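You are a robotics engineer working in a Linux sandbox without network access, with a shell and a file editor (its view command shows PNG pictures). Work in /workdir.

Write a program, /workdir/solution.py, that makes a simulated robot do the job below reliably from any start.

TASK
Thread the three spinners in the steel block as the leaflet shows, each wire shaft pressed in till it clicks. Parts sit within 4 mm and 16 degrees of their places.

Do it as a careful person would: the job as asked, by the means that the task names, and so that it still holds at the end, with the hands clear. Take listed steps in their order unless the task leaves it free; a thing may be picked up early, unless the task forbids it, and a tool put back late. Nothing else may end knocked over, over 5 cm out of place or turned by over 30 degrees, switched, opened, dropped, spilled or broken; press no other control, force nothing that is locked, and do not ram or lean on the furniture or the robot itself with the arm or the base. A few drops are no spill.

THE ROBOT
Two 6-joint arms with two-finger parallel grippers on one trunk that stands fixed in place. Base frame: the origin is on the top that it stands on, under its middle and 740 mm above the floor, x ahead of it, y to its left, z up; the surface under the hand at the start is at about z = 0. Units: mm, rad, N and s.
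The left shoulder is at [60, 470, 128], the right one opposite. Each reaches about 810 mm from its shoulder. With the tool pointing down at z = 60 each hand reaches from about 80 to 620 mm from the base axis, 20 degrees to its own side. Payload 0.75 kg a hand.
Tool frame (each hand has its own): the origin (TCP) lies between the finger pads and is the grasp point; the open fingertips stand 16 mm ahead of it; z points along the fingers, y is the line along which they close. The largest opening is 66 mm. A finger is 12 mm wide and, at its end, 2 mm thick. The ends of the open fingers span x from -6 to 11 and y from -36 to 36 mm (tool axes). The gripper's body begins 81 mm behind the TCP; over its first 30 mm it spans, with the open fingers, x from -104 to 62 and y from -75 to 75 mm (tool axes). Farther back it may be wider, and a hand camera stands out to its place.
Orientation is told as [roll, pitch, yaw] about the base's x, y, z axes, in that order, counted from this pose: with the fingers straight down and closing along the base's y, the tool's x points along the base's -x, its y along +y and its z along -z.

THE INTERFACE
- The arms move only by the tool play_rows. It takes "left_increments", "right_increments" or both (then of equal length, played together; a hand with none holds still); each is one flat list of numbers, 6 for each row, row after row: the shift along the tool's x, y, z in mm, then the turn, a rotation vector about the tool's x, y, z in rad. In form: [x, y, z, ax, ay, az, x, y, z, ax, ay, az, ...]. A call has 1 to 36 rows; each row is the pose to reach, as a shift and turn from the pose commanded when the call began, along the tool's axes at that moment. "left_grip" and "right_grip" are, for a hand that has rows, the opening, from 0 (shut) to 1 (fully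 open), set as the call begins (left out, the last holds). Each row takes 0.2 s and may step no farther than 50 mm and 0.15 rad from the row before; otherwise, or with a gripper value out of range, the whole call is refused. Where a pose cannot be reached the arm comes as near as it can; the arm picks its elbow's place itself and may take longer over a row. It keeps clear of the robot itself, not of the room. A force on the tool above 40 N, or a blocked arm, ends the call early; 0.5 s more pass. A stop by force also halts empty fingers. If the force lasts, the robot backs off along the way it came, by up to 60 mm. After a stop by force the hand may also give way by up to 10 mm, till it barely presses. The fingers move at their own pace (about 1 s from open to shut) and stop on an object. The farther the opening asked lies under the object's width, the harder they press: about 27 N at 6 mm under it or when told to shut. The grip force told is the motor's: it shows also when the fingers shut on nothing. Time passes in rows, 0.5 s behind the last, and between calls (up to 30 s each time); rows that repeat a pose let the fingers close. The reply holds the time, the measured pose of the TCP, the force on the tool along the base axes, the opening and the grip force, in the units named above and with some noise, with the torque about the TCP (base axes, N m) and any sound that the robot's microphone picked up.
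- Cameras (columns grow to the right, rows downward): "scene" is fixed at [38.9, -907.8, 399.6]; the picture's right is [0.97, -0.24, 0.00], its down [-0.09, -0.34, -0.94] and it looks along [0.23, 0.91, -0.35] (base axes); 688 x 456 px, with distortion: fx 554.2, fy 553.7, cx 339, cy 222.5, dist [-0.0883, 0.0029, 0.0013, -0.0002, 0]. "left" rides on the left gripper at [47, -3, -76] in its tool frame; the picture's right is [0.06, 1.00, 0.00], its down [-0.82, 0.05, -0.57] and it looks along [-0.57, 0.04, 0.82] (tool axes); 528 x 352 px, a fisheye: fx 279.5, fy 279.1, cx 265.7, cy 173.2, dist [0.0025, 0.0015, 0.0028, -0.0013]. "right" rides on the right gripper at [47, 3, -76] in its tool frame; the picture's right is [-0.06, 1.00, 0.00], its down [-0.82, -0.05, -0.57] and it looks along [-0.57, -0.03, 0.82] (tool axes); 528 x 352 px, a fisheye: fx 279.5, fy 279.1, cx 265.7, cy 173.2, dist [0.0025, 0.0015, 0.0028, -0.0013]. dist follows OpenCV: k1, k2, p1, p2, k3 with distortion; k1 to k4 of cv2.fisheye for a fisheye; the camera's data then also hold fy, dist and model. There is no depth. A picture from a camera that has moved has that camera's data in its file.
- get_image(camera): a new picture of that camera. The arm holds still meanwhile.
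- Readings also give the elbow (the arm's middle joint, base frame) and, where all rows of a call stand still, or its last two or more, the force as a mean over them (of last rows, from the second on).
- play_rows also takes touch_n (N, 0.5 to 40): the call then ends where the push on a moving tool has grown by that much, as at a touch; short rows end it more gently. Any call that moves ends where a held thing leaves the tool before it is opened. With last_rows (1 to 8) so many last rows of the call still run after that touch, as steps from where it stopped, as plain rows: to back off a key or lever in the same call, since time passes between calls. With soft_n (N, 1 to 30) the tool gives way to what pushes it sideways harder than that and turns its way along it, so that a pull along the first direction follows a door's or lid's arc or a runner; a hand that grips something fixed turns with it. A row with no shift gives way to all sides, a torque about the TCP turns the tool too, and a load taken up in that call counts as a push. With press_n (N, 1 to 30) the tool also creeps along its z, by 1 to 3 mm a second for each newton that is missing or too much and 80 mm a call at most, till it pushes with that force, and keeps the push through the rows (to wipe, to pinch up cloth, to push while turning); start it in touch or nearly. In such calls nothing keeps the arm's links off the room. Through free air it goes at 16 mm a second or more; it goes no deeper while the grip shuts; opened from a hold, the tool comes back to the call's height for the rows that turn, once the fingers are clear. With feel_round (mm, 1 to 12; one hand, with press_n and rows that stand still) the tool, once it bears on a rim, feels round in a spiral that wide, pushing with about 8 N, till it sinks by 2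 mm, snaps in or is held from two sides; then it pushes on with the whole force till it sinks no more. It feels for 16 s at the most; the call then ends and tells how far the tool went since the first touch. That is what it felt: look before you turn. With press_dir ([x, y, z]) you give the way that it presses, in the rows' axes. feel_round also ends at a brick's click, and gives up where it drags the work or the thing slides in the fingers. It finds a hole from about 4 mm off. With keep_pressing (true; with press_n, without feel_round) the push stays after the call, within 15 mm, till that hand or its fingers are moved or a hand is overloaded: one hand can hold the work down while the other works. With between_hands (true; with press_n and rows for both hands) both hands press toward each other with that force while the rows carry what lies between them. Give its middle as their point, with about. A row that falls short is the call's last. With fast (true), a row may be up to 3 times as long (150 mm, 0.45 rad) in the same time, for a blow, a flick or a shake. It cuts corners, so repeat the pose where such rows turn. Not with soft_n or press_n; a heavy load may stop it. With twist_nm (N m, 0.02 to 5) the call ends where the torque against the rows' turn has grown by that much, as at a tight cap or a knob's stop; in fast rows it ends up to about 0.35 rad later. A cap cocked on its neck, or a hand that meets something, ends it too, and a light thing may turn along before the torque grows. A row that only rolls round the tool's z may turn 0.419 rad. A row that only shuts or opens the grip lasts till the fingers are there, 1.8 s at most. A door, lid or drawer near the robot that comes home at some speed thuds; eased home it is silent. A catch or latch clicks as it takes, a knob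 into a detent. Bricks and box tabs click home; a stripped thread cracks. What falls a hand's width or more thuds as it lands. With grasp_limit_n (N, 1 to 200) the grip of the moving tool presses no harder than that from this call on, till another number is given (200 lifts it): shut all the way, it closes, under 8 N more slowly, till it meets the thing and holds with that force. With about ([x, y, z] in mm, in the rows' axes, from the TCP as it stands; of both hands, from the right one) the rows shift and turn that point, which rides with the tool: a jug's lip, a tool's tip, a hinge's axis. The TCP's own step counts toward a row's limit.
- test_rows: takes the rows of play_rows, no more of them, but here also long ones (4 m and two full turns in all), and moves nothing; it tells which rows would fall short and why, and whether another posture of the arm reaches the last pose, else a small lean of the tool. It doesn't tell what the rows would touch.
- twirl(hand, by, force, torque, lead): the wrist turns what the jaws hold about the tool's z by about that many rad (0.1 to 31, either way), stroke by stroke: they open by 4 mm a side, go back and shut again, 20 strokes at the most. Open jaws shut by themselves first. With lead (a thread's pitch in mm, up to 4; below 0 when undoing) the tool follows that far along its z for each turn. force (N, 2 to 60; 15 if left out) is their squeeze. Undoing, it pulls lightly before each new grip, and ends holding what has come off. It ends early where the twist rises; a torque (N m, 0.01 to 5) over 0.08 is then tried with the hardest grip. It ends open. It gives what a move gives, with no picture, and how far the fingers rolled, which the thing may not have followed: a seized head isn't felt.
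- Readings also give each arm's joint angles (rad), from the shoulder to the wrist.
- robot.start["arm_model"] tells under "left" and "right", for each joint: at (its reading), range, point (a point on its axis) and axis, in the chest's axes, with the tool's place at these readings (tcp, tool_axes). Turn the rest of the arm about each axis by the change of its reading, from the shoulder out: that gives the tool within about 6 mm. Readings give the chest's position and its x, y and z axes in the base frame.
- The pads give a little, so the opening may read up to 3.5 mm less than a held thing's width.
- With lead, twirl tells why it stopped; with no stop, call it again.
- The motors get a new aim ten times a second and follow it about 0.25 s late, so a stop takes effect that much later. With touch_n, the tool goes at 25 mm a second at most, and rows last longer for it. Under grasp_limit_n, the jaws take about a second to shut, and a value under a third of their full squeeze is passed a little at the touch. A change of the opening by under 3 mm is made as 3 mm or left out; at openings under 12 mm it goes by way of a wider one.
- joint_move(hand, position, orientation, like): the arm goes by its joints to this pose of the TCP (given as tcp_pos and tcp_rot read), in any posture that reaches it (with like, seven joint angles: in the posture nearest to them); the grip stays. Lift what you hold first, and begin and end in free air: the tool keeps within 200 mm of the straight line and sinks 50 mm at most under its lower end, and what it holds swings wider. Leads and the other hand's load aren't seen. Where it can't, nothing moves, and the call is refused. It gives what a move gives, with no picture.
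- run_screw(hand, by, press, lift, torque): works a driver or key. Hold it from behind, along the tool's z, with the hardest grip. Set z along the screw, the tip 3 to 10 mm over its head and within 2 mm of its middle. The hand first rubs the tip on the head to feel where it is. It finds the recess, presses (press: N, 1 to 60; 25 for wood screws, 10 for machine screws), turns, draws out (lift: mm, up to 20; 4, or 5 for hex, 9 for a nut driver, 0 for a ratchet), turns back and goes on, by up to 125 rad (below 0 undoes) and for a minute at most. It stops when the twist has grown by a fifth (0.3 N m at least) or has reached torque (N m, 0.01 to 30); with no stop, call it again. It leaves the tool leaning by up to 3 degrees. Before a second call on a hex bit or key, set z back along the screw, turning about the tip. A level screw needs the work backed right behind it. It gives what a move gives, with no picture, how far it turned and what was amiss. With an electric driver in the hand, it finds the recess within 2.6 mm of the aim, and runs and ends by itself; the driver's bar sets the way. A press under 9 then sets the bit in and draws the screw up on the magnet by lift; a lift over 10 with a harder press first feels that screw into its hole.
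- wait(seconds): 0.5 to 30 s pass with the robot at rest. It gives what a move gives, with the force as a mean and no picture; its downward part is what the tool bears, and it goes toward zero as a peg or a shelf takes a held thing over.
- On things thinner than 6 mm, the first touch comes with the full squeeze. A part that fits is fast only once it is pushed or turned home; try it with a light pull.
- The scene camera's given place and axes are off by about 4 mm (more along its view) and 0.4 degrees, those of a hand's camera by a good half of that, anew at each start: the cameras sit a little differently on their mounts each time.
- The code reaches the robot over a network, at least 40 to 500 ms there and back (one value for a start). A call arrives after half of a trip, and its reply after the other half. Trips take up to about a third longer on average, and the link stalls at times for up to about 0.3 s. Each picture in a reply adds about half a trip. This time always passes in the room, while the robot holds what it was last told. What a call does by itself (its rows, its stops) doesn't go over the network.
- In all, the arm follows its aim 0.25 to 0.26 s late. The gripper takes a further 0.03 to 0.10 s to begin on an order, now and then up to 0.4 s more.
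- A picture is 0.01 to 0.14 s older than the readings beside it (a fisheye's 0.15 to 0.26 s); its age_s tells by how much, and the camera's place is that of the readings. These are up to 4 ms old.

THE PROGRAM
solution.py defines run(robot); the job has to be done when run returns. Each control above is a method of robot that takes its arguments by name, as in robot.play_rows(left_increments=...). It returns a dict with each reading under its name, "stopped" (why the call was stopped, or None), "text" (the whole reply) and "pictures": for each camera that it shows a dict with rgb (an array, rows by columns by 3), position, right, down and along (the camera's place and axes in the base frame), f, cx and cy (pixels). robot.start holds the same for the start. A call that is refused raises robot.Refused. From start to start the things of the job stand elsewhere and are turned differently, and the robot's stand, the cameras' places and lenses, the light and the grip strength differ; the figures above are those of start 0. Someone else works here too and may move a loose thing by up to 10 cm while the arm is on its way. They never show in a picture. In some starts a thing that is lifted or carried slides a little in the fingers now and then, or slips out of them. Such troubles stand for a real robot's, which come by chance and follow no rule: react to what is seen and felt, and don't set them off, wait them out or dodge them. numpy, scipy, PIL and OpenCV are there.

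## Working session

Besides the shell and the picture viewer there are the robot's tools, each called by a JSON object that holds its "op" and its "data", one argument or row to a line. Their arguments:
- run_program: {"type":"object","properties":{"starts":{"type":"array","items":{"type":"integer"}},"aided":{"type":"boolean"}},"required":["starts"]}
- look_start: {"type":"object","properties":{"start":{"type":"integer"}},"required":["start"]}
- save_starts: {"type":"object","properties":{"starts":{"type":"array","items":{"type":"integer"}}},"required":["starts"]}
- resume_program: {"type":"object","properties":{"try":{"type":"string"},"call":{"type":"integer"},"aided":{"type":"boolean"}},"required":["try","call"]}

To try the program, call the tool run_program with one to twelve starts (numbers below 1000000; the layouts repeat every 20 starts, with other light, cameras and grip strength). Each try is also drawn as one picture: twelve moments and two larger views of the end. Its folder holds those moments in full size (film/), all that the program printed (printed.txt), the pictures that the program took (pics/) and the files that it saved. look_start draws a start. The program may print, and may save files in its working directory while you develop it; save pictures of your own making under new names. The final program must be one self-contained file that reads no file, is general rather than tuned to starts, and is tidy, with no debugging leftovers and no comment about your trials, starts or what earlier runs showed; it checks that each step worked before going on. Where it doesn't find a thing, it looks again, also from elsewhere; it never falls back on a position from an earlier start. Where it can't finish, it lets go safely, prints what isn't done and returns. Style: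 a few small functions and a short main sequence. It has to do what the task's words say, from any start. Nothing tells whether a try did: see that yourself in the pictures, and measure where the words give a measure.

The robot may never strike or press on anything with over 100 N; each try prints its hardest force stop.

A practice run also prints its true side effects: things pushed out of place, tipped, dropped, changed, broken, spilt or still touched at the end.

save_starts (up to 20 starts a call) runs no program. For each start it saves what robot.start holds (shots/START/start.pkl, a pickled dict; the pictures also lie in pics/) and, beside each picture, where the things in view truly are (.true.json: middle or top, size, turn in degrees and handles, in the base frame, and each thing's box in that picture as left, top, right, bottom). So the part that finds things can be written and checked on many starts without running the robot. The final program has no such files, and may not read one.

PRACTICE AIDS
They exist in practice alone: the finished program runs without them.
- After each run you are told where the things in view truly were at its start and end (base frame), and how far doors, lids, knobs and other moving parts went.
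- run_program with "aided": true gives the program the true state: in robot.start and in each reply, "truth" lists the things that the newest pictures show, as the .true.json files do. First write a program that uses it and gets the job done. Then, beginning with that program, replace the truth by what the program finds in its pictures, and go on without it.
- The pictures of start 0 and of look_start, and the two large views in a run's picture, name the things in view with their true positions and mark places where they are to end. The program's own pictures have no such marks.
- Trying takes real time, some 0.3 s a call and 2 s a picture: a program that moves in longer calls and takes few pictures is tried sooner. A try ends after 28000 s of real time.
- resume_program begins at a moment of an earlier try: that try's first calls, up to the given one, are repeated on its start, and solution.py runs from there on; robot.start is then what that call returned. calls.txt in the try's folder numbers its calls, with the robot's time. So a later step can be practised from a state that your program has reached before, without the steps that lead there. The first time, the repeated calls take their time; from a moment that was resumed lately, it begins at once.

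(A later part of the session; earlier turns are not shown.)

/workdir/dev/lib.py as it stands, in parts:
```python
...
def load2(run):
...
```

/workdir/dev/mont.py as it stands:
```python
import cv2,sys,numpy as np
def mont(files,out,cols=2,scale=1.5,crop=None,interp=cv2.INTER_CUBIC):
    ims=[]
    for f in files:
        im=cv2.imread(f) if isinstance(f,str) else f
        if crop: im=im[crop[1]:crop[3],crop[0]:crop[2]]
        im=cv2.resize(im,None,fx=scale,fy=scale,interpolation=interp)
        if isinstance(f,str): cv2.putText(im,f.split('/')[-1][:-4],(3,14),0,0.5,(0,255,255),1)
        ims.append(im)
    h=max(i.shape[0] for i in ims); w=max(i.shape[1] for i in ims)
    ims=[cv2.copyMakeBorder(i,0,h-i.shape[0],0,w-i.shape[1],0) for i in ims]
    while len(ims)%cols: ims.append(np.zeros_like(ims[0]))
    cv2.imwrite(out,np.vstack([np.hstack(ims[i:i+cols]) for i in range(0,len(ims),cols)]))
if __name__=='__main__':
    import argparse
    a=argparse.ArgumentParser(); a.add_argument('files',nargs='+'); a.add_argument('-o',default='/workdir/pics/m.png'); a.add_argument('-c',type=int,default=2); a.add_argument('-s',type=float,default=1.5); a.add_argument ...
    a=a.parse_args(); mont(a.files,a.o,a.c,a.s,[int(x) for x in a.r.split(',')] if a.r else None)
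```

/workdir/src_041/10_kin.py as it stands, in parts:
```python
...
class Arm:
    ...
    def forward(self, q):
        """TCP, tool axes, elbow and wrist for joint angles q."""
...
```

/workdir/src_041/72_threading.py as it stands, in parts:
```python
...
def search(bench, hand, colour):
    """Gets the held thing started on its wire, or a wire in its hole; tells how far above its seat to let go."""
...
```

```bash
cd /workdir && grep -h "ready" runs/041_*/log.txt | cut -c1-80; for r in runs/041_* runs/034_*; do echo -n "$r: "; grep "target match" $r/log.txt | python3 -c "
import sys,re
import numpy as np
v=[np.linalg.norm([float(x) for x in re.search(r'moved \[(.*?)\]',l)[1].split()][:2]) for l in sys.stdin]
print(' '.join('%.1f'%x for x in sorted(v)[::-1][:6]))"; done; cat src/40_calib*
```

```text
  114 ready: misfit 0.24 375 19
  140 ready: misfit 0.25 441 19
  114 ready: misfit 0.24 450 18
  147 ready: misfit 0.25 493 19
  114 ready: misfit 0.27 436 19
  136 ready: misfit 0.25 370 19
  144 ready: misfit 0.27 428 19
  133 ready: misfit 0.25 446 19
  117 ready: misfit 0.26 382 19
  119 ready: misfit 0.27 400 19
runs/041_start140: 2.5 1.9 1.8 1.5 1.5 1.4
runs/041_start144: 2.9 2.6 2.4 1.7 1.7 1.6
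runs/041_start145: 4.7 3.9 3.7 2.7 2.5 2.3
runs/041_start146: 2.3 1.9 1.5 1.0 1.0 0.9
runs/041_start147: 4.5 3.0 2.5 2.2 1.7 1.6
runs/041_start149: 1.9 1.9 1.7 1.6 1.6 1.4
runs/041_start150: 4.3 2.6 2.6 2.2 2.1 2.0
runs/041_start152: 2.7 1.7 1.4 1.2 1.2 1.0
runs/041_start155: 2.3 2.2 1.8 1.7 1.6 1.5
runs/041_start159: 3.4 2.6 2.6 2.0 2.0 2.0
runs/034_start122: 1.6 1.2 1.1 1.0 0.9 0.9
runs/034_start124: 2.6 2.4 1.9 1.8 1.6 1.6
runs/034_start125: 
runs/034_start130: 2.5 2.2 2.0 1.8 1.3 1.3
runs/034_start132: 2.1 1.9 1.7 1.4 1.2 1.1
runs/034_start134: 2.0 1.9 1.8 1.3 1.1 1.0
runs/034_start135: 1.7 0.9 0.7
runs/034_start136: 1.8 1.7 1.3 1.1 1.0 0.2
runs/034_start138: 2.5 1.5 1.4 1.3 1.0 1.0
runs/034_start139: 2.2 2.1 2.0 1.7 1.4 1.3
# ---------------------------------------------------------------- self-calibration

ERROR_SPREAD = np.r_[np.radians([3.0] * 6), [3.0] * 3, np.radians([0.25] * 3)]


def features(view):
    grey = cv2.cvtColor(view.rgb, cv2.COLOR_RGB2GRAY)
    grey = np.clip(grey * (190.0 / np.percentile(grey, 97)), 0, 255).astype(np.uint8)
    free = cv2.erode(view.uncovered(), np.ones((15, 15), np.uint8))
    points, marks = cv2.SIFT_create(900, contrastThreshold=0.02, enable_precise_upscale=True).detectAndCompute(
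        grey, free)
    if marks is None:
        return np.zeros((0, 2)), np.zeros((0, 128), np.float32)
    return np.array([k.pt for k in points]), np.sqrt(marks / marks.sum(1, keepdims=True))


def matches(view_a, found_a, view_b, found_b):
    """Indices of features that look alike and agree with one motion of the camera."""
    (pixels_a, marks_a), (pixels_b, marks_b) = found_a, found_b
    if min(len(marks_a), len(marks_b)) < 15:
        return np.zeros((2, 0), int)
    gap = np.sqrt(np.maximum(2 - 2 * marks_a @ marks_b.T, 0))
    best, second = np.partition(gap, 1, axis=1)[:, :2].T
    a, b = np.arange(len(gap)), gap.argmin(1)
    rays_a, rays_b = view_a.lens.rays(pixels_a), view_b.lens.rays(pixels_b[b])
    good = (gap.argmin(0)[b] == a) & (best < 0.72 * second) & (best < 0.4) & (rays_a[:, 2] > 0.3) & (rays_b[:, 2] > 0.3)
    if good.sum() < 12:
        return np.zeros((2, 0), int)
    flat_a, flat_b = (r[good, :2] / r[good, 2:] for r in (rays_a, rays_b))
    agree = cv2.findEssentialMat(flat_a, flat_b, np.eye(3), cv2.RANSAC, 0.999, 0.004)[1]
    if agree is None or agree.sum() < 12:
        return np.zeros((2, 0), int)
    return np.array([a[good], b[good]])[:, agree[:, 0] > 0]


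def tracks(views):
    """Spots seen in three views or more: (view, spot) and pixel of each sighting, and the spots' rough places."""
    found = [features(v) for v in views]
    first = np.cumsum([0] + [len(f[0]) for f in found])
    links = np.hstack([matches(views[i], found[i], views[j], found[j]) + first[[i, j], None]
                       for i in range(len(views)) for j in range(i)])
    graph = sparse.coo_matrix((np.ones(links.shape[1]), tuple(links)), (first[-1], first[-1]))
    group = sparse.csgraph.connected_components(graph, directed=False)[1]
    seen_in = np.repeat(np.arange(len(views)), np.diff(first))
    pixels = np.vstack([f[0] for f in found])
    rays = np.vstack([v.rays(f[0]) for v, f in zip(views, found)])
    origins = np.array([v.p for v in views])[seen_in]
    sightings, spots = [], []
    for g in np.flatnonzero(np.bincount(group) >= 3):
        members = np.flatnonzero(group == g)
        members = members[np.bincount(seen_in[members])[seen_in[members]] == 1]
        if len(members) < 3 or np.ptp(origins[members], axis=0).max() < 40:
            continue
        spot = crossing(origins[members], rays[members])
        if np.median((unit(spot - origins[members]) * rays[members]).sum(1)) > 0.99 and abs(spot[2] - 100) < 300:
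            sightings += [(seen_in[m], len(spots), m) for m in members]
            spots.append(spot)
    view, spot, member = np.array(sightings, int).reshape(-1, 3).T
    return view, spot, pixels[member], np.array(spots)


def camera_poses(views, hands, errors):
    poses = [true_camera(v.hand, *v.read, errors[hands.index(v.hand)]) for v in views]
    return np.array([p for p, _ in poses]), np.array([R for _, R in poses])


def calibrate(hands, views):
    """Bundle adjustment of both arms' joint offsets and camera mounts. Gives the spots and the misfit in pixels."""
    view, spot, pixels, spots = tracks(views)
    errors, spread = np.array([h.errors for h in hands]), np.tile(ERROR_SPREAD, len(hands))
    lens = views[0].lens
    for step in range(16):
        p, R = camera_poses(views, hands, errors)
        moved = [camera_poses(views, hands, errors + 1e-5 * d.reshape(errors.shape)) for d in np.eye(errors.size)]
        by_error = np.stack([np.hstack([p1 - p, rotvec(R1 @ flip(R))]) / 1e-5 for p1, R1 in moved], -1)
        arm = spots[spot] - p[view]
        local = apply(flip(R[view]), arm)
        misfit = pixels - lens.pixels(local)
        by_spot = np.stack([(lens.pixels(local + 1e-3 * d) - pixels + misfit) / 1e-3 for d in np.eye(3)], -1) @ flip(R[view])
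        size = np.linalg.norm(misfit, axis=1)
        weight = (1 / 0.3 / np.sqrt(1 + (size / max(0.4, 20 * 0.6 ** step)) ** 2))[:, None, None]
        A = np.concatenate([-by_spot, np.cross(by_spot, arm[:, None])], -1) @ by_error[view] * weight
        B, r = by_spot * weight, misfit[..., None] * weight
        sums = sparse.csr_matrix((np.ones(len(spot)), (spot, np.arange(len(spot)))))
        BB, BA, Br = ((sums @ (flip(B) @ M).reshape(len(spot), -1)).reshape(len(spots), 3, -1) for M in (B, A, r))
        BB = np.linalg.inv(BB + 1e-4 * np.eye(3))
        normal = (flip(A) @ A).sum(0) - (flip(BA) @ BB @ BA).sum(0) + np.diag(spread ** -2)
        pull = (flip(A) @ r).sum(0) - (flip(BA) @ BB @ Br).sum(0) - (errors.ravel() / spread ** 2)[:, None]
        change = np.linalg.solve(normal, pull)
        spots += (BB @ (Br - BA @ change))[..., 0]
        errors += change.reshape(errors.shape)
    for hand, e in zip(hands, errors):
        hand.errors = e
    for v in views:
        v.locate()
    return spots[np.bincount(spot, size < 1.0) >= 3], float(np.median(size))


def table_grey(views):
    """The table's colour in these pictures."""
    pixels, found = np.mgrid[4:528:8, 4:352:8].T.reshape(-1, 2), []
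    for view in views:
        x, y = view.on_level(pixels, 0.0)[:, :2].T
        found.append(view.rgb[pixels[:, 1], pixels[:, 0]][(abs(x - 280) < 180) & (abs(y) < 480) & (view.uncovered()[pixels[:, 1], pixels[:, 0]] > 0)])
    colours = np.vstack(found) + 1.0
    warmth = colours[:, 0] / colours[:, 2]
    return np.median(colours[warmth < 1.1 * np.percentile(warmth, 30)], 0)
```

```bash
cd /workdir && python3 dev/summ.py 041_start150 041_start144 041_start140 | cut -c1-220
```

```text
## 041_start150
  144 purple steel wire      S.30#0(l45) h.34 h.42 T.69 x in O.31[-0.3 ]#5
  273 green steel wire       S.28#6(l45) h.40 h.41 T.67 x in O.29[-1.3 ]#11
  372 orange steel wire      S.33#12(l45) h.41 h.34 T.73 x in O.31[-0.3 ]#17
  485 purple purple skirt    shift S.40#18(l-100) h.54 S.45#21(l80) h.53 h.51 T.30 x in O.46[-0.3 ]#26
  654 green green skirt      S.53#27(l40) h.51 h.58 T.30 x in O.54[-0.1 ]#32
  753 orange orange skirt    S.50#33(l40) h.26 h.36 T.30 x in O.39[-0.0 ]#38
  856 purple brass weight    S.50#39(l30) h.61 h.66 T.30 x in O.58[-0.5 ]#44
  966 green brass weight     S.50#45(l20) h.60 h.58 T.30 x in O.66[-0.3 ]#50
 1065 orange brass weight    S.00#51 S.00#52 S.00#53 !!the brass weight is not
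       S.50#54(l30) h.55 h.59 T.30 x in O.59[0.6 ]#59
 1369 purple white bead      S.51#60(r20) h.32 h.38 T.30 xx in O.59[0.7 ]#66
 1494 green yellow bead      S.40#67(r30) h.42 h.62 T.30 x in O.59[0.1 ]#72
 1604 orange black bead      S.52#73(r50) h.44 h.66 T.30 xx in O.43[-0.4 ]#79
 1720 purple purple bead     S.69#80(r20) h.70 h.56 T.30 xx in O.63[0.6 ]#86
 1852 green gold blade       shift S.36#87(r-70) h.22 S.57#90(r40) h.46 h.51 T.30 xxx T.30 xx in O.50[0.3 -137]#101
 2130 align green {}         turn138 S.22#102 S.31#103(l10) O.43[-0.0 4]#105
 2197 orange gold blade      shift S.15#106 S.12#107 S.27#108(r70) S.47#109(r70) S.00#110 S.00#111 S.01#112 !!the gold blade is not
       shift S.52#113(r-60) S.47#114(r-60) S.05#115 S.05#116 S.03#117 !!the gold blade is not
       shift S.45#118(r-70) S.45#119(r-70) S.50#120(r60) h.44 h.59 T.30 x <stopped in row 3 (right hand):> !!stopped in row 3 (right
       O.04[1.9 25]#125 O.01[27.4 -103]#126 S.57#127(l60) h.51 h.71 T.30 x in O.55[-0.0 6]#132
 3238 align orange {}        turn-7 S.18#133 S.33#134(l-0) O.50[-0.8 1]#136
 3309 purple silver blade    shift S.67#137(r-140) h.23 S.57#140(r80) h.61 h.44 T.30 x in O.58[-1.0 24]#145
 3475 align purple {}        turn-25 S.21#146 S.19#147 S.18#148 !!the silver blade is not
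       O.59[-0.4 24]#149 turn-24 S.29#150 S.26#151 S.24#152(r20) O.46[-0.5 -1]#154
 3755 green red bead         S.58#155(r30) h.51 h.70 T.30 x in O.64[0.8 ]#160
 3857 orange white bead      S.33#161 S.33#162(r50) h.34 h.58 T.30 <stopped in row 4 (right hand):> !!stopped in row 4 (right
       O.15[6.1 ]#167 O.34[44.1 ]#168 S.39#169(r50) h.58 h.63 T.30 xx in O.60[-0.1 ]#175
 4266 purple red bead        S.55#176(r20) h.51 h.64 T.30 x in O.61[-0.9 ]#181
 4362 align purple {'look_first': O.40[-0.5 -2]#182
 4377 align green {'look_first': O.52[-0.9 3]#183
 4394 align orange {'look_first': O.54[-0.7 2]#184
## 041_start144
  140 purple steel wire      S.33#0(l45) h.42 h.48 T.70 x in O.37[-0.0 ]#5
  266 green steel wire       S.34#6(l45) h.40 h.36 T.84 x in O.28[0.0 ]#11
  368 orange steel wire      S.26#12(l45) h.35 h.46 T.73 x in O.32[0.0 ]#17
  497 purple purple skirt    S.26#18(l70) h.40 h.51 T.30 x in O.54[2.7 ]#23
  605 green green skirt      S.53#24(l50) h.47 h.44 T.30 x in O.56[2.0 ]#29
  717 orange orange skirt    shift S.40#30(l-100) h.24 S.51#33(l80) h.50 h.49 T.30 x in O.40[0.8 ]#38
  898 purple brass weight    S.56#39(l60) h.55 h.77 T.30 x in O.68[2.3 ]#44
  995 green brass weight     S.60#45(l20) h.57 h.65 T.30 x in O.65[1.6 ]#50
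 1098 orange brass weight    S.46#51(l90) S.50#52(l90) h.47 h.49 T.30 x in O.56[1.0 ]#57
 1218 purple white bead      S.31#58 S.33#59(r10) h.33 h.33 T.30 xwx in O.51[2.1 ]#65
 1361 green yellow bead      S.47#66(r10) h.51 h.51 T.30 xx in O.59[2.2 ]#72
 1478 orange black bead      S.54#73(r10) h.45 h.50 T.30 xx in O.52[1.8 ]#79
 1599 purple purple bead     S.71#80(r10) S.74#81(r10) h.71 h.52 T.30 x in O.74[2.6 ]#86
 1716 green gold blade       shift S.39#87(r-20) h.23 S.33#90(r-0) h.13 h.22 T.30 x in O.52[2.5 -4]#95
 1892 align green {}        
 1892 orange gold blade      shift S.58#96(r-40) S.42#97(r-40)J S.60#100(l50) h.53 h.50 T.30 x in O.64[-0.3 18]#105
 2069 align orange {}        turn-19 S.51#106(l10) O.58[0.2 -5]#108
 2132 purple silver blade    shift S.27#109 S.43#110(r60) h.24 S.53#113(r0)J T.30 xxx T.30 xxxJ T.30 !!something holds the hand back
       <stopped in row 9 (right hand):> !!stopped in row 9 (right
       O.02[3.5 -18]#128 O.03[15.8 26]#129 shift S.61#130(r-130) h.25 S.60#133(r80) h.65 h.64 T.30 x in O.62[2.2 -1]#138
 2829 align purple {}       
 2829 green red bead         S.62#139(r20) h.56 h.69 T.30 x in O.66[2.0 ]#144
 2936 orange white bead      S.36#145 S.43#146(r20) h.32 h.28 T.30 x in O.54[1.4 ]#151
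 3050 purple red bead        S.58#152(r30) h.63 h.62 T.30 x in O.67[2.0 ]#157
 3156 align purple {'look_first': O.60[1.2 -2]#158
 3170 align green {'look_first': O.51[2.0 -4]#159
 3184 align orange {'look_first': O.59[-1.1 -7]#160
## 041_start140
  114 orange steel wire      S.30#0(l45) h.43 h.47 T.69 xxx in O.37[0.7 ]#7
  261 green steel wire       S.29#8(l45) h.37 h.43 T.70 x in O.34[-0.1 ]#13
  340 purple steel wire      S.30#14(l45) h.39 h.46 T.78 x in O.30[-0.6 ]#19
  424 orange orange skirt    S.44#20(l40) h.31 h.39 T.30 x in O.39[1.2 ]#25
  505 green green skirt      S.56#26(l40) <stopped in row 3 (left hand):> !!stopped in row 3 (left
       S.57#27(l30) h.54 h.58 T.30 x in O.58[0.9 ]#32
  759 purple purple skirt    S.53#33(l80) h.50 h.46 T.30 xx in O.49[-0.0 ]#39
  856 orange brass weight    S.45#40(l20) h.66 h.69 T.30 x in O.68[0.9 ]#45
  933 green brass weight     S.48#46(l10) h.46 h.43 T.30 x in O.71[0.6 ]#51
 1023 purple brass weight    S.11#52 S.03#53 S.01#54 !!the brass weight is not
       shift S.58#55(l-100) h.60 S.42#58(l70) <stopped in row 7 (left hand):> !!stopped in row 7 (left
       S.45#60(l80) h.40 h.41 T.30 x in O.60[-0.1 ]#65
 1489 orange black bead      S.54#66(r40) h.42 h.59 T.30 xx in O.44[0.3 ]#72
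 1581 green yellow bead      S.41#73(r30) h.49 h.55 T.30 x in O.50[-0.1 ]#78
 1658 purple white bead      S.46#79(r20) S.47#80(r20) h.36 h.35 T.30 xx in O.64[-0.1 ]#86
 1760 orange gold blade      S.47#87(r70) h.58 h.61 T.30 x in O.54[-0.5 -70]#92
 1837 align orange {}        turn70 S.33#93(l0) O.45[0.8 10]#95 turn-10 S.34#96(l0) O.56[0.3 2]#98
 1937 green gold blade       shift S.53#99(r50) h.49 S.63#102(r40) h.52 h.52 T.30 x in O.61[-0.2 -53]#107
 2067 align green {}         turn53 S.32#108(l10) O.44[0.6 4]#110
 2120 purple purple bead     S.78#111(r20) h.72 h.80 T.30 x in O.71[-0.6 ]#116
 2204 orange white bead      S.29#117 S.36#118(r40) S.31#119(r40) h.42 h.42 T.30 x in O.53[0.5 ]#124
 2297 green red bead         S.57#125(r30) h.47 h.73 T.30 x in O.68[0.2 ]#130
 2379 purple silver blade    S.69#131(r80) h.72 h.63 T.30 x in O.41[-1.3 96]#136
 2462 align purple {}        turn-97 S.20#137 S.32#138(l0) O.51[-1.1 5]#140
 2531 purple red bead        S.62#141(r20) h.58 h.75 T.30 x in O.69[-0.2 ]#146
 2614 align purple {'look_first': O.58[-1.4 7]#147
 2630 align green {'look_first': O.49[1.2 4]#148
 2644 align orange {'look_first': O.42[1.2 1]#149
```

```bash
cd /workdir && for r in 150 144 140; do echo "#### $r"; grep -B9 '!!!!! \(stopped\|something\)' runs/041_start$r/log.txt | cut -c1-230; done
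```

```text
#### 150
 2887    loose score 0.60 match 0.75 moved [0.4 0.2 0.7] turned [ 0.1 -1.1 -1.4] 
 2887   held score 0.59 match 0.75 moved [0.3 0.1 0.7] turned [-0.0 -0.1 -2.1] y 0.07 lean 60 op 7.4 #123
 2887   target match 0.30 moved [-0.1 -0.5  0.0] #124
 2887   descent cost 3.9 heading 150 above 1
 2901   hover [-0.0 -0.3  0.2]
 2904    depth 2 [ 0.1 -0.1  1.0]
 2906    depth 5.5 [0.3 0.0 3.6]
 2909    depth 9.5 [-0.3  0.3  2.2]
 2913    >> stopped in row 3 (right hand): the force on the tool passed its limit at 40 N (the readings are from after the stop); the commanded pose is now the measured one
 2913 !!!!! stopped in row 3 (right hand): the force on the tool passed its limit at 40 N (the readings are from after the stop); the commanded pose is now the measured one ['attempt', 'put_on', 'search', 'enter', 'is_caught', 'li
--
 3921   along [88.8 24.2  7.0 -5.0]
 3924    loose score 0.33 match 0.60 moved [0.1 0.2 0.3] turned [-0.2  2.5  0.1] 
 3924   held score 0.34 match 0.61 moved [0.0 0.2 0.3] turned [-0.1  0.0  0.2] y 0.16 lean 50 op 12.2 #164
 3924   descent cost 1.4 heading -60 above 3
 3938    loose score 0.59 match 0.83 moved [-0.6  0.2  0.4] turned [ 0.6  1.9 -0.1] 
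 3938   held score 0.58 match 0.83 moved [-0.1  0.2  0.3] turned [ 0.4  0.0 -0.6] y 0.17 lean 50 op 12.2 #165
 3938   target match 0.30 moved [-0.5  2.6  0.0] #166
 3938   descent cost 1.4 heading -60 above 1
 3948    >> stopped in row 4 (right hand): the force on the tool passed its limit at 40 N (the readings are from after the stop); the commanded pose is now the measured one
 3948 !!!!! stopped in row 4 (right hand): the force on the tool passed its limit at 40 N (the readings are from after the stop); the commanded pose is now the measured one ['attempt', 'put_on', 'search', 'enter', 'home_in', 'line
#### 144
 2386    depth 2 [-0.1 -0.3  2.9]
 2389    depth 5.5 [-0.1  0.0  5.8]
 2392    loose score 0.27 match 0.33 moved [-1.9  0.3  0.9] turned [  0.2 -32.5   2.6] TAKEN
 2392   held score 0.27 match 0.33 moved [-1.9  0.3  0.9] turned [  0.2 -32.5   2.6] y 0.74 lean -40 op 7.0 #125
 2395   descent cost 3.7 heading 132 above 1
 2415    loose score 0.23 match 0.44 moved [ 1.5 -0.2  1.2] turned [-0.8 34.2  6.0] 
 2415   held score 0.16 match 0.37 moved [-1.2  0.2 -2.5] turned [0.6 0.2 5.8] y 0.90 lean -40 op 7.0 #126
 2415   target match 0.30 moved [0.9 0.5 0.0] #127
 2415   descent cost 2.1 heading 78 above 1
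 2447 !!!!! something holds the hand back ['attempt', 'put_on', 'search', 'enter', 'home_in']
 2451   lay down [ 145.1 -110.8    4.8] tilt 48
 2461    >> stopped in row 9 (right hand): the force on the tool passed its limit at 40 N (the readings are from after the stop); the commanded pose is now the measured one
 2461 !!!!! stopped in row 9 (right hand): the force on the tool passed its limit at 40 N (the readings are from after the stop); the commanded pose is now the measured one ['start_afresh', 'get_clear', 'lay_down', 'line', 'follow
#### 140
  476    depth 9.5 [-0.3 -0.8  2.8]
  482    apart [3.9 0.5] [ 0.5 -0.6 -0.4]
  488   seated [0.5 0.4 1.6] 14.3
  500   on station score 0.39 match 0.61 off [ 0.4 -0.1  1.2] tilt 0.5 heading 16.5 #25
  505 ===== green green skirt cpu 42 calls 261
  505  plan left green skirt at [326.8 263.8  12.6] tilt 1 cost 0.3 w15 op28 lean 40 slant 40 pad [2.5 8.0]
  514   sharpen green skirt score 0.56 match 0.66 moved [-0.7  2.1 -0.0] turned 0.7 tilt 0.2 low 14.8 #26
  514   replanned left green skirt at [326.2 266.1  12.6] tilt 0 cost 0.3 w15 op28 lean 40 slant 40 pad [2.5 8.0]
  524    >> stopped in row 3 (left hand): the force on the tool passed its limit at 40 N (the readings are from after the stop); the commanded pose is now the measured one
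  524 !!!!! stopped in row 3 (left hand): the force on the tool passed its limit at 40 N (the readings are from after the stop); the commanded pose is now the measured one ['attempt', 'fetch', 'pick_up', 'close_on', 'grip', 'send'
--
 1208    loose score 0.61 match 0.64 moved [ 0.6  0.0 -0.4] turned [ 0.0  9.1 -0.4] 
 1208   held score 0.60 match 0.63 moved [0.4 0.0 0.8] turned [-0.0  0.0 -0.7] y 0.00 lean -100 op 12.3 #57
 1208   lay down [431.2 414.1   8.3] tilt 90
 1230  plan left brass weight at [431.1 414.0   8.6] tilt 90 cost 1.1 w14 op27 lean 70 slant 20 pad [ 2.5 12.5]
 1244   sharpen brass weight score 0.42 match 0.47 moved [ 1.1  3.0 -0.5] turned 1.4 tilt 91.1 low 1.3 #58
 1244   replanned left brass weight at [432.2 417.2   8.2] tilt 91 cost 1.5 w14 op27 lean 70 slant 21 pad [ 2.5 12.5]
 1255   shut 12.7 off [ 1.1  0.8 -0.0] [-0.3  0.1  0.1]
 1255   in hand y -0.8 #59
 1257    >> stopped in row 7 (left hand): the held thing left the tool; the commanded pose is now the measured one
 1257 !!!!! stopped in row 7 (left hand): the held thing left the tool; the commanded pose is now the measured one ['attempt', 'fetch', 'pick_up', 'lift_clear', 'line', 'follow', 'send']
```

```bash
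cd /workdir/dev && export OPENBLAS_NUM_THREADS=1 && cat > t77.py <<'E'
from lib import *
def show(run,t0,t1):
    D=load2(run); print('##',run)
    for l in D['log']:
        if t0<=l['t']<=t1:
            h=D['H'][l['side']]; q=l['q']+h.errors[:6]; p,R=h.arm.forward(q)[:2]; pa=h.arm.forward(l['aim']+h.errors[:6])[0]
            print('%.1f'%l['t'],l['side'],'p',p.round(1),'aim-p',(pa-p).round(1),'F',l['F'][:3].round(0),'M',l['F'][3:].round(1),'q',np.degrees(q).round(0),'op',l['op'])
np.set_printoptions(precision=1,suppress=True,linewidth=220)
for a in sys.argv[1:]:
    r,t0,t1=a.split(':'); show(r,float(t0),float(t1))
E
python3 t77.py 041_start150:2890:2915 041_start150:3936:3950 041_start140:516:526 041_start144:2415:2463; grep -h "hardest" ../runs/041_*/*.txt | head
```

```text
## 041_start150
2891.0 1 p [ 419.4  133.2  185.7] aim-p [-1.4 -4.2 39. ] F [ 12.  36.   3.] M [-0.3  0.  -0.3] q [ 69.  51.  36. -47.  54.  58.] op 7.4
2893.2 1 p [ 417.1  133.4  184.2] aim-p [-2.6 -3.  37.7] F [ 7. 20. -1.] M [ 0.  -0.   0.1] q [ 69.  50.  38. -49.  53.  60.] op 7.4
2895.3 1 p [ 416.9  133.2  184.9] aim-p [-2.6 -3.5 38. ] F [ 9. 21. -1.] M [ 0.  -0.1  0. ] q [ 69.  50.  38. -49.  53.  60.] op 7.4
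2897.2 1 p [ 416.2  131.6  181.7] aim-p [-2.2 -2.6 39.9] F [ 14.  35.   2.] M [-0.2  0.2 -0.2] q [ 69.  49.  40. -49.  52.  62.] op 7.4
2899.4 1 p [ 416.9  131.   189.8] aim-p [-0.2 -3.6 44.7] F [ 1.  4. -6.] M [-0.3  0.  -0.3] q [ 69.  49.  39. -49.  53.  61.] op 7.4
2901.4 1 p [ 416.7  131.9  185.1] aim-p [-0.2 -3.9 39.7] F [ 11.  35.   2.] M [-0.2  0.2 -0.3] q [ 69.  49.  40. -49.  52.  62.] op 7.4
2903.6 1 p [ 416.9  132.   183.9] aim-p [-1.4  0.3 13.5] F [ 0.  1.  3.] M [-0.1  0.2 -0.1] q [ 69.  49.  41. -50.  52.  62.] op 7.4
2905.9 1 p [ 417.   132.2  183. ] aim-p [-1.6  0.1 11.3] F [ 2.  6.  4.] M [-0.2  0.2 -0.3] q [ 69.  49.  41. -50.  52.  63.] op 7.4
2908.8 1 p [ 416.4  132.5  177.6] aim-p [-0.8 -0.1 12.5] F [  4.  12.   5.] M [-0.2  0.2 -0.3] q [ 69.  49.  42. -50.  51.  64.] op 7.4
2910.8 1 p [ 416.8  133.6  182.6] aim-p [-3.5  3.9 14.6] F [-12. -38.  -6.] M [ 0.1 -0.1  0.3] q [ 69.  50.  39. -50.  53.  63.] op 7.4
2912.9 1 p [ 415.9  130.7  183.7] aim-p [ 2.6 -6.6 33.9] F [ -9. -25.  -5.] M [ 0.3 -0.2  0.2] q [ 69.  49.  40. -50.  53.  63.] op 7.4
## 041_start150
3937.7 1 p [ 385.4  159.   171.9] aim-p [-0.1  2.1 12.8] F [-13. -30.  -6.] M [ 0.2  0.   0.1] q [ 65.  47.  40. -13.  45.  18.] op 12.2
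3941.6 1 p [ 420.8  137.4  197.9] aim-p [ 0.9 -1.9  6.2] F [ 4.  8.  8.] M [-0.4  0.1 -0.1] q [61. 46. 37. -7. 48. 10.] op 12.2
3943.8 1 p [ 424.5  136.1  182.4] aim-p [-0.3 -3.3 25.9] F [ 11.  22.   6.] M [-0.3  0.2 -0. ] q [60. 46. 40. -8. 45. 10.] op 12.2
3945.8 1 p [ 425.1  135.9  178.2] aim-p [-3.5 -2.7 27.6] F [ 18.  30.   7.] M [-0.2  0.2 -0. ] q [60. 46. 41. -8. 44. 11.] op 12.2
3947.5 1 p [ 425.4  135.2  177.8] aim-p [-5.  -2.8 26.2] F [ -8. -14.  -6.] M [ 0.2 -0.2 -0. ] q [60. 46. 43. -8. 43. 11.] op 12.2
## 041_start140
516.7 -1 p [ 306.8  260.2   83. ] aim-p [ 2.  -4.3  3. ] F [-4. 10.  2.] M [ 0.   0.   0.1] q [ 63.  -5. 135. -53.  51. 110.] op 28.3
518.4 -1 p [ 311.8  263.4   74.9] aim-p [ 1.2  0.2 -0.3] F [-1. -2.  6.] M [ 0.3 -0.   0.3] q [ 62.  -3. 136. -55.  49. 111.] op 28.3
520.2 -1 p [ 317.1  264.7   68.4] aim-p [ 1.1 -0.1  0.1] F [-0. -1.  6.] M [ 0.3 -0.   0.3] q [ 61.  -2. 136. -56.  48. 112.] op 28.3
521.8 -1 p [ 320.5  265.1   65.4] aim-p [ 1.  -0.3 -0.4] F [-2. -2.  5.] M [ 0.3 -0.   0.3] q [ 59.  -2. 136. -56.  46. 112.] op 28.3
523.4 -1 p [ 322.6  265.3   61.2] aim-p [ 1.4 -0.3  0.5] F [ 0.  3.  5.] M [-0.3  0.1 -0.1] q [ 59.  -1. 136. -58.  46. 113.] op 28.3
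524.4 -1 p [ 322.9  265.    62. ] aim-p [ 1.3 -1.2  2.7] F [-1.  2.  1.] M [-0.2 -0.  -0.2] q [ 59.  -1. 136. -58.  46. 113.] op 13.8
525.7 -1 p [ 322.9  264.5   62.3] aim-p [ 0.9 -0.8  3.1] F [ 1. -0. -4.] M [-0.3  0.2 -0.2] q [ 59.  -1. 136. -58.  46. 113.] op 17.8
## 041_start144
2422.3 1 p [ 346.7 -135.   198.4] aim-p [ 1.   4.   7.6] F [ -9. -11.  -6.] M [ 0.4 -0.1 -0. ] q [ 52.  -1. 102.  -6.  52.  11.] op 7.0
2428.2 1 p [ 374.9 -107.8  197.1] aim-p [-0.8  2.5  0.8] F [ 4.  5.  8.] M [-0.3  0.2 -0.2] q [  61.    7.   96.  -38.   56. -109.] op 7.0
2430.3 1 p [ 377.9 -110.7  192.3] aim-p [-1.8  1.2 -1.6] F [ 3.  3.  9.] M [-0.2  0.1 -0.2] q [  60.    7.   97.  -38.   55. -109.] op 7.0
2432.4 1 p [ 379.2 -111.9  188.6] aim-p [-5.8  3.3 -3.9] F [ 8.  4.  7.] M [ 0.1 -0.3  0.1] q [  60.    7.   98.  -39.   54. -107.] op 7.0
2434.6 1 p [ 379.6 -113.2  186.9] aim-p [-6.8  3.4 -6.2] F [ 7.  3.  9.] M [ 0.1 -0.1  0. ] q [  60.    7.   98.  -40.   54. -107.] op 7.0
2436.5 1 p [ 379.9 -113.   186.9] aim-p [-6.5  6.8  2.9] F [ -2. -15.  -3.] M [ 0.2 -0.4  0.2] q [  60.    8.   97.  -39.   55. -108.] op 7.0
2438.6 1 p [ 378.6 -114.4  187.3] aim-p [-9.7  4.6 12.1] F [ 14.  13.   4.] M [-0.3  0.  -0.4] q [  60.    7.   98.  -38.   54. -107.] op 7.0
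2440.5 1 p [ 379.7 -113.3  187.1] aim-p [-7.6  8.5  1.6] F [  1. -12.  -1.] M [ 0.1 -0.4  0.2] q [  60.    8.   97.  -38.   54. -108.] op 7.0
2442.6 1 p [ 380.3 -113.3  186.2] aim-p [-10.6   5.9  -8.1] F [  7.   1.  14.] M [-0.2 -0.  -0.3] q [  60.    8.   98.  -39.   54. -108.] op 7.0
2444.5 1 p [ 377.1 -116.9  186.9] aim-p [-9.8  4.3 10.2] F [ 16.  11.   2.] M [ 0.2 -0.1  0.1] q [  60.    7.   98.  -38.   55. -108.] op 7.0
2446.6 1 p [ 379.3 -114.7  186.2] aim-p [-8.5  7.5 -8. ] F [ 4. -6.  8.] M [-0.2  0.  -0.3] q [  60.    7.   98.  -39.   54. -107.] op 7.0
2449.9 1 p [ 370.6 -110.7  253.1] aim-p [-1.3  0.3 22.3] F [  0.  -1. -10.] M [ 0.2 -0.2  0.2] q [  61.    5.   88.  -34.   64. -116.] op 7.0
2451.1 1 p [ 367.9 -108.5  252.3] aim-p [ 1.3 -1.9 23.1] F [ 4.  8.  7.] M [-0.4  0.1 -0.2] q [  61.    5.   88.  -33.   64. -116.] op 7.0
2458.2 1 p [ 145.8 -107.5   59.5] aim-p [ -4.2  -6.6 -15.2] F [  4.   3.  31.] M [-0.6  0.   0.2] q [  74.    5.  118.    8.   48.    0.] op 7.0
2460.8 1 p [ 147.4 -107.3   55.2] aim-p [ -2.7 -10.9 -28.3] F [-1. -2. -1.] M [ 0.  0. -0.] q [  73.    5.  119.    8.   45.    0.] op 7.0
```

```bash
cd /workdir && for r in 150 159 149 140 155 146 147; do echo "#### $r"; grep -B5 -A2 '!!!!! the \(brass\|purple\|fingers\|gold blade has\)' runs/041_start$r/log.txt | grep -v "loose score\|depth\|hover\|apart" | cut -c1-190; done; cat src/10_kin* | sed -n 60,121p
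```

```text
#### 150
 1065 ===== orange brass weight cpu 61 calls 438
 1065  plan left brass weight at [345.9 351.3  12.0] tilt 2 cost 1.2 w14 op27 lean 30 slant 31 pad [ 5.0 12.5]
 1075   sharpen brass weight score 0.00 match 0.09 moved [14.3 10.3  8.5] turned 1.7 tilt 0.0 low 20.5 #51
 1085   sharpen brass weight score 0.00 match 0.03 moved [17.1 10.4  1.3] turned 1.7 tilt 0.0 low 13.2 #52
 1093   sharpen brass weight score 0.00 match 0.05 moved [19.5 10.4  4.4] turned 1.7 tilt 0.0 low 16.3 #53
 1093 !!!!! the brass weight is not where it was ['attempt', 'fetch', 'pick_up', 'look_and_plan']
 1252  plan left brass weight at [338.2 269.0  11.9] tilt 2 cost 1.5 w14 op27 lean 30 slant 32 pad [ 5.0 12.5]
 1278   sharpen brass weight score 0.50 match 0.52 moved [-0.3  1.0  1.0] turned 2.5 tilt 0.1 low 12.9 #54
#### 159
  693 ===== orange brass weight cpu 50 calls 344
  693  plan left brass weight at [227.7 285.6  11.6] tilt 1 cost 1.7 w14 op27 lean 50 slant 51 pad [ 5.0 12.5]
  703   sharpen brass weight score 0.00 match 0.06 moved [ 8.8 -8.6  6.9] turned 1.4 tilt 0.0 low 18.5 #36
  709   sharpen brass weight score 0.00 match 0.04 moved [ 3.6 -9.6  7.0] turned 1.4 tilt 0.0 low 18.6 #37
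  714   sharpen brass weight score 0.00 match 0.03 moved [-1.0 -8.9  7.0] turned 1.4 tilt 0.0 low 18.6 #38
  714 !!!!! the brass weight is not where it was ['attempt', 'fetch', 'pick_up', 'look_and_plan']
  846  plan left brass weight at [302.6 357.2   1.7] tilt 3 cost 1.7 w14 op27 lean 20 slant 18 pad [ 2.5 10.5]
  873   sharpen brass weight score 0.35 match 0.40 moved [ 0.4 -0.3 -1.3] turned 2.5 tilt 0.0 low 0.4 #39
#### 149
 1001 ===== green brass weight cpu 56 calls 442
 1001  plan left brass weight at [300.1 202.3  11.6] tilt 2 cost 1.6 w14 op27 lean 30 slant 31 pad [ 5.0 12.5]
 1011   sharpen brass weight score 0.00 match 0.03 moved [ 6.1 11.3  2.1] turned 1.7 tilt 0.0 low 13.8 #50
 1018   sharpen brass weight score 0.00 match 0.02 moved [-0.3  8.4  6.7] turned 1.7 tilt 0.0 low 18.3 #51
 1025   sharpen brass weight score 0.00 match 0.02 moved [-5.0 -0.1 19.0] turned 167.0 tilt 103.3 low 36.0 #52
 1025 !!!!! the brass weight is not where it was ['attempt', 'fetch', 'pick_up', 'look_and_plan']
 1176  plan left brass weight at [308.9 295.6  11.9] tilt 1 cost 1.6 w14 op27 lean 30 slant 31 pad [ 5.0 12.5]
 1205   sharpen brass weight score 0.53 match 0.58 moved [-0.2  0.9  0.9] turned 1.4 tilt 0.1 low 12.8 #53
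#### 140
 1023 ===== purple brass weight cpu 79 calls 510
 1023  plan left brass weight at [419.5 142.8   7.6] tilt 90 cost 4.4 w14 op27 lean 90 slant 10 pad [ 2.5 12.5]
 1031   sharpen brass weight score 0.11 match 0.30 moved [ 2.1 -2.1 -7.1] turned 18.9 tilt 80.3 low -7.6 #52
 1036   sharpen brass weight score 0.03 match 0.16 moved [ 2.3 -2.4 -7.6] turned 33.6 tilt 62.5 low -10.7 #53
 1044   sharpen brass weight score 0.01 match 0.11 moved [ 1.6 -1.4 -4.3] turned 3.6 tilt 87.8 low -3.6 #54
 1044 !!!!! the brass weight is not where it was ['attempt', 'fetch', 'pick_up', 'look_and_plan']
 1168  plan left brass weight at [365.3 127.8   7.1] tilt 91 cost 12.5 w14 op27 lean 100 slant 13 pad [-3.0 14.5]
 1168  shift left brass weight at [365.3 127.8   7.1] tilt 91 cost 5.4 w14 op27 lean -100 slant 13 pad [ 2.5 14.5]
#### 155
  837  plan left brass weight at [425.5 353.9  36.2] tilt 159 cost 15.7 w14 op27 lean -100 slant 59 pad [ 5.0 14.5]
  837  shift left brass weight at [425.5 353.9  36.2] tilt 159 cost 0.1 w14 op27 lean 170 slant 31 pad [-0.0  8.0]
  845   sharpen brass weight score 0.35 match 0.40 moved [ 2.6  2.3 -3.6] turned 18.3 tilt 177.1 low 7.9 #48
  845   replanned left brass weight at [426.3 359.6  33.3] tilt 177 cost 0.7 w14 op27 lean 150 slant 33 pad [-0.0  8.0]
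  856   shut 17.6 off [ 0.6  0.7 -0.0] [-0.2 -0.1 -0.1]
  859 !!!!! the fingers missed the brass weight ['attempt', 'fetch', 'pick_up', 'close_on']
  989  plan None
  989  shift left brass weight at [425.8 357.7  35.3] tilt 176 cost 0.9 w14 op27 lean -160 slant 22 pad [5.0 8.0]
#### 146
 1832   seated [0.4 0.3 1.3] 7.2
 1848   on station score 0.45 match 0.52 off [-0.6 -1.0  3.3] tilt 3.8 heading 1.3 #95
 1855 !!!!! the gold blade has not come to its seat ['attempt']
 2030   on station score 0.01 match 0.26 off [0.8 1.0 2.5] tilt 3.1 heading -21.0 #96
 2040   on station score 0.38 match 0.48 off [0.1 0.5 4.0] tilt 1.0 heading -0.8 #97
#### 147
  420 ===== purple purple skirt cpu 36 calls 219
  420  plan left purple skirt at [411.9 318.3  14.0] tilt 1 cost 0.3 w15 op28 lean 40 slant 39 pad [2.5 8.0]
  431   sharpen purple skirt score 0.00 match 0.09 moved [0.4 8.1 3.7] turned 99.2 tilt 86.8 low 19.7 #20
  437   sharpen purple skirt score 0.00 match 0.04 moved [7.5 1.6 7.4] turned 99.5 tilt 90.0 low 24.2 #21
  444   sharpen purple skirt score 0.00 match 0.12 moved [-6.9 17.6 -2.5] turned 141.1 tilt 103.3 low 16.1 #22
  444 !!!!! the purple skirt is not where it was ['attempt', 'fetch', 'pick_up', 'look_and_plan']
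  573  plan left purple skirt at [402.2 376.1  14.2] tilt 2 cost 0.3 w15 op28 lean 40 slant 38 pad [2.5 8.0]
  606   sharpen purple skirt score 0.50 match 0.63 moved [ 0.0 -0.4 -0.7] turned 1.8 tilt 0.5 low 15.7 #23
--
 2220   sharpen silver blade score 0.25 match 0.64 moved [ 0.1 -1.2  0.9] turned 2.1 tilt 2.1 low 93.0 #121
 2227   sharpen silver blade score 0.29 match 0.62 moved [-0.5 -3.0 -1.1] turned 1.4 tilt 2.1 low 91.0 #122
 2237   sharpen silver blade score 0.23 match 0.62 moved [-0.4 -2.2 -0.3] turned 1.6 tilt 2.2 low 91.8 #123
 2237   replanned left silver blade at [399.3  81.3 126.7] tilt 2 cost 2.0 w8 op21 lean 10 slant 8 pad [ 2.5 10.5]
 2251   shut 11.6 off [-0.7 -0.7  4.7] [ 0.3 -0.0  0.5]
 2254 !!!!! the fingers missed the silver blade ['attempt', 'turn_blade', 'close_on']
 2391   on station score 0.46 match 0.59 off [ 0.7 -2.0 -0.7] tilt 1.6 heading 64.8 #124
 2395  turn left silver blade at [400.0  81.7 125.7] tilt 2 cost 2.9 w8 op21 lean 0 slant 2 pad [-0.0 10.5] by -65

def grid(*values):
    """All combinations of these values, a row each."""
    return np.stack(np.meshgrid(*values, indexing='ij'), -1).reshape(-1, len(values)).astype(float)


def tool_axes(heading, lean=0.0):
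    """The tool with its camera facing that heading, the fingers leaning forward from straight down."""
    return about(2, heading) @ about(1, -np.asarray(lean)) @ TOOL_DOWN


JOINT_LOW = np.array([-3.054, -1.815, 0.25, -3.054, 0.18, -3.054])
JOINT_HIGH = np.array([3.054, 1.221, 3.106, 3.054, 2.199, 3.054])
UPPER_ARM, FOREARM, WRIST = np.array([60.0, 0.0, 300.0]), 300.0, 199.8


class Arm:
    """The kinematics of the right (side 1) or left (side -1) arm."""

    def __init__(self, side):
        self.side, self.shoulder, self.axes = side, np.array([60.0, -470.0 * side, 128.0]), np.eye(3)

    def forward(self, q):
        """TCP, tool axes, elbow and wrist for joint angles q."""
        upper = self.axes @ about(2, self.side * q[..., 0]) @ about(1, q[..., 1])
        fore = upper @ about(1, q[..., 2])
        R = fore @ about(2, self.side * q[..., 3]) @ about(1, q[..., 4]) @ about(2, self.side * q[..., 5])
        elbow = self.shoulder + upper @ UPPER_ARM
        wrist = elbow + FOREARM * fore[..., 2]
        return wrist + WRIST * R[..., 2], R, elbow, wrist

    def inverse(self, p, R):
        """Joint angles for a tool pose, with the wrist bent the way it is at the start; NaN out of reach."""
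        w = (p - WRIST * R[..., 2] - self.shoulder) @ self.axes
        out, dist, upper = np.hypot(w[..., 0], w[..., 1]), np.linalg.norm(w, axis=-1), np.linalg.norm(UPPER_ARM)
        cosine = (dist ** 2 + upper ** 2 - FOREARM ** 2) / (2 * dist * upper)
        waist = np.arctan2(w[..., 1], w[..., 0])
        rise = np.arctan2(out, w[..., 2]) - np.arccos(np.where(abs(cosine) < 1, cosine, np.nan))
        lift = rise - np.arctan2(UPPER_ARM[0], UPPER_ARM[2])
        fore = np.arctan2(out - upper * np.sin(rise), w[..., 2] - upper * np.cos(rise))
        M = flip(self.axes @ about(2, waist) @ about(1, fore)) @ R
        return np.stack([self.side * waist, lift, fore - lift, self.side * np.arctan2(M[..., 1, 2], M[..., 0, 2]),
                         np.arccos(np.clip(M[..., 2, 2], -1, 1)), self.side * np.arctan2(M[..., 2, 1], -M[..., 2, 0])], -1)

    def jacobian(self, q):
        """The TCP's shift and the tool's turn for each joint's turn."""
        p, R = self.forward(q + 1e-6 * np.vstack([np.zeros(6), np.eye(6)]))[:2]
        return np.hstack([p[1:] - p[0], rotvec(R[1:] @ R[0].T)]).T / 1e-6

    def allows(self, q, margin=0.1):
        """Inside the joints' ranges, off the dead points, and the upper arm not leaning back to the wall on the left."""
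        back = -UPPER_ARM[2] * np.sin(q[..., 1])
        sideways = (back + 25) * np.sin(q[..., 0]) + 45 * np.cos(q[..., 0])
        return (np.all((q > JOINT_LOW + margin) & (q < JOINT_HIGH - margin), -1) & (back < 200)
                & ((self.side > 0) | (sideways < 114 - 60 * margin)))

    def strain(self, q):
        """Zero in postures that move precisely; it grows near full stretch, a straight wrist and the joints' ends."""
        to_ends = np.minimum(q - JOINT_LOW, JOINT_HIGH - q).min(-1)
        return short_of(q[..., 2], 1.0, 0.28) + short_of(q[..., 4], 0.5, 0.25) + short_of(to_ends, 0.3, 0.2)
```

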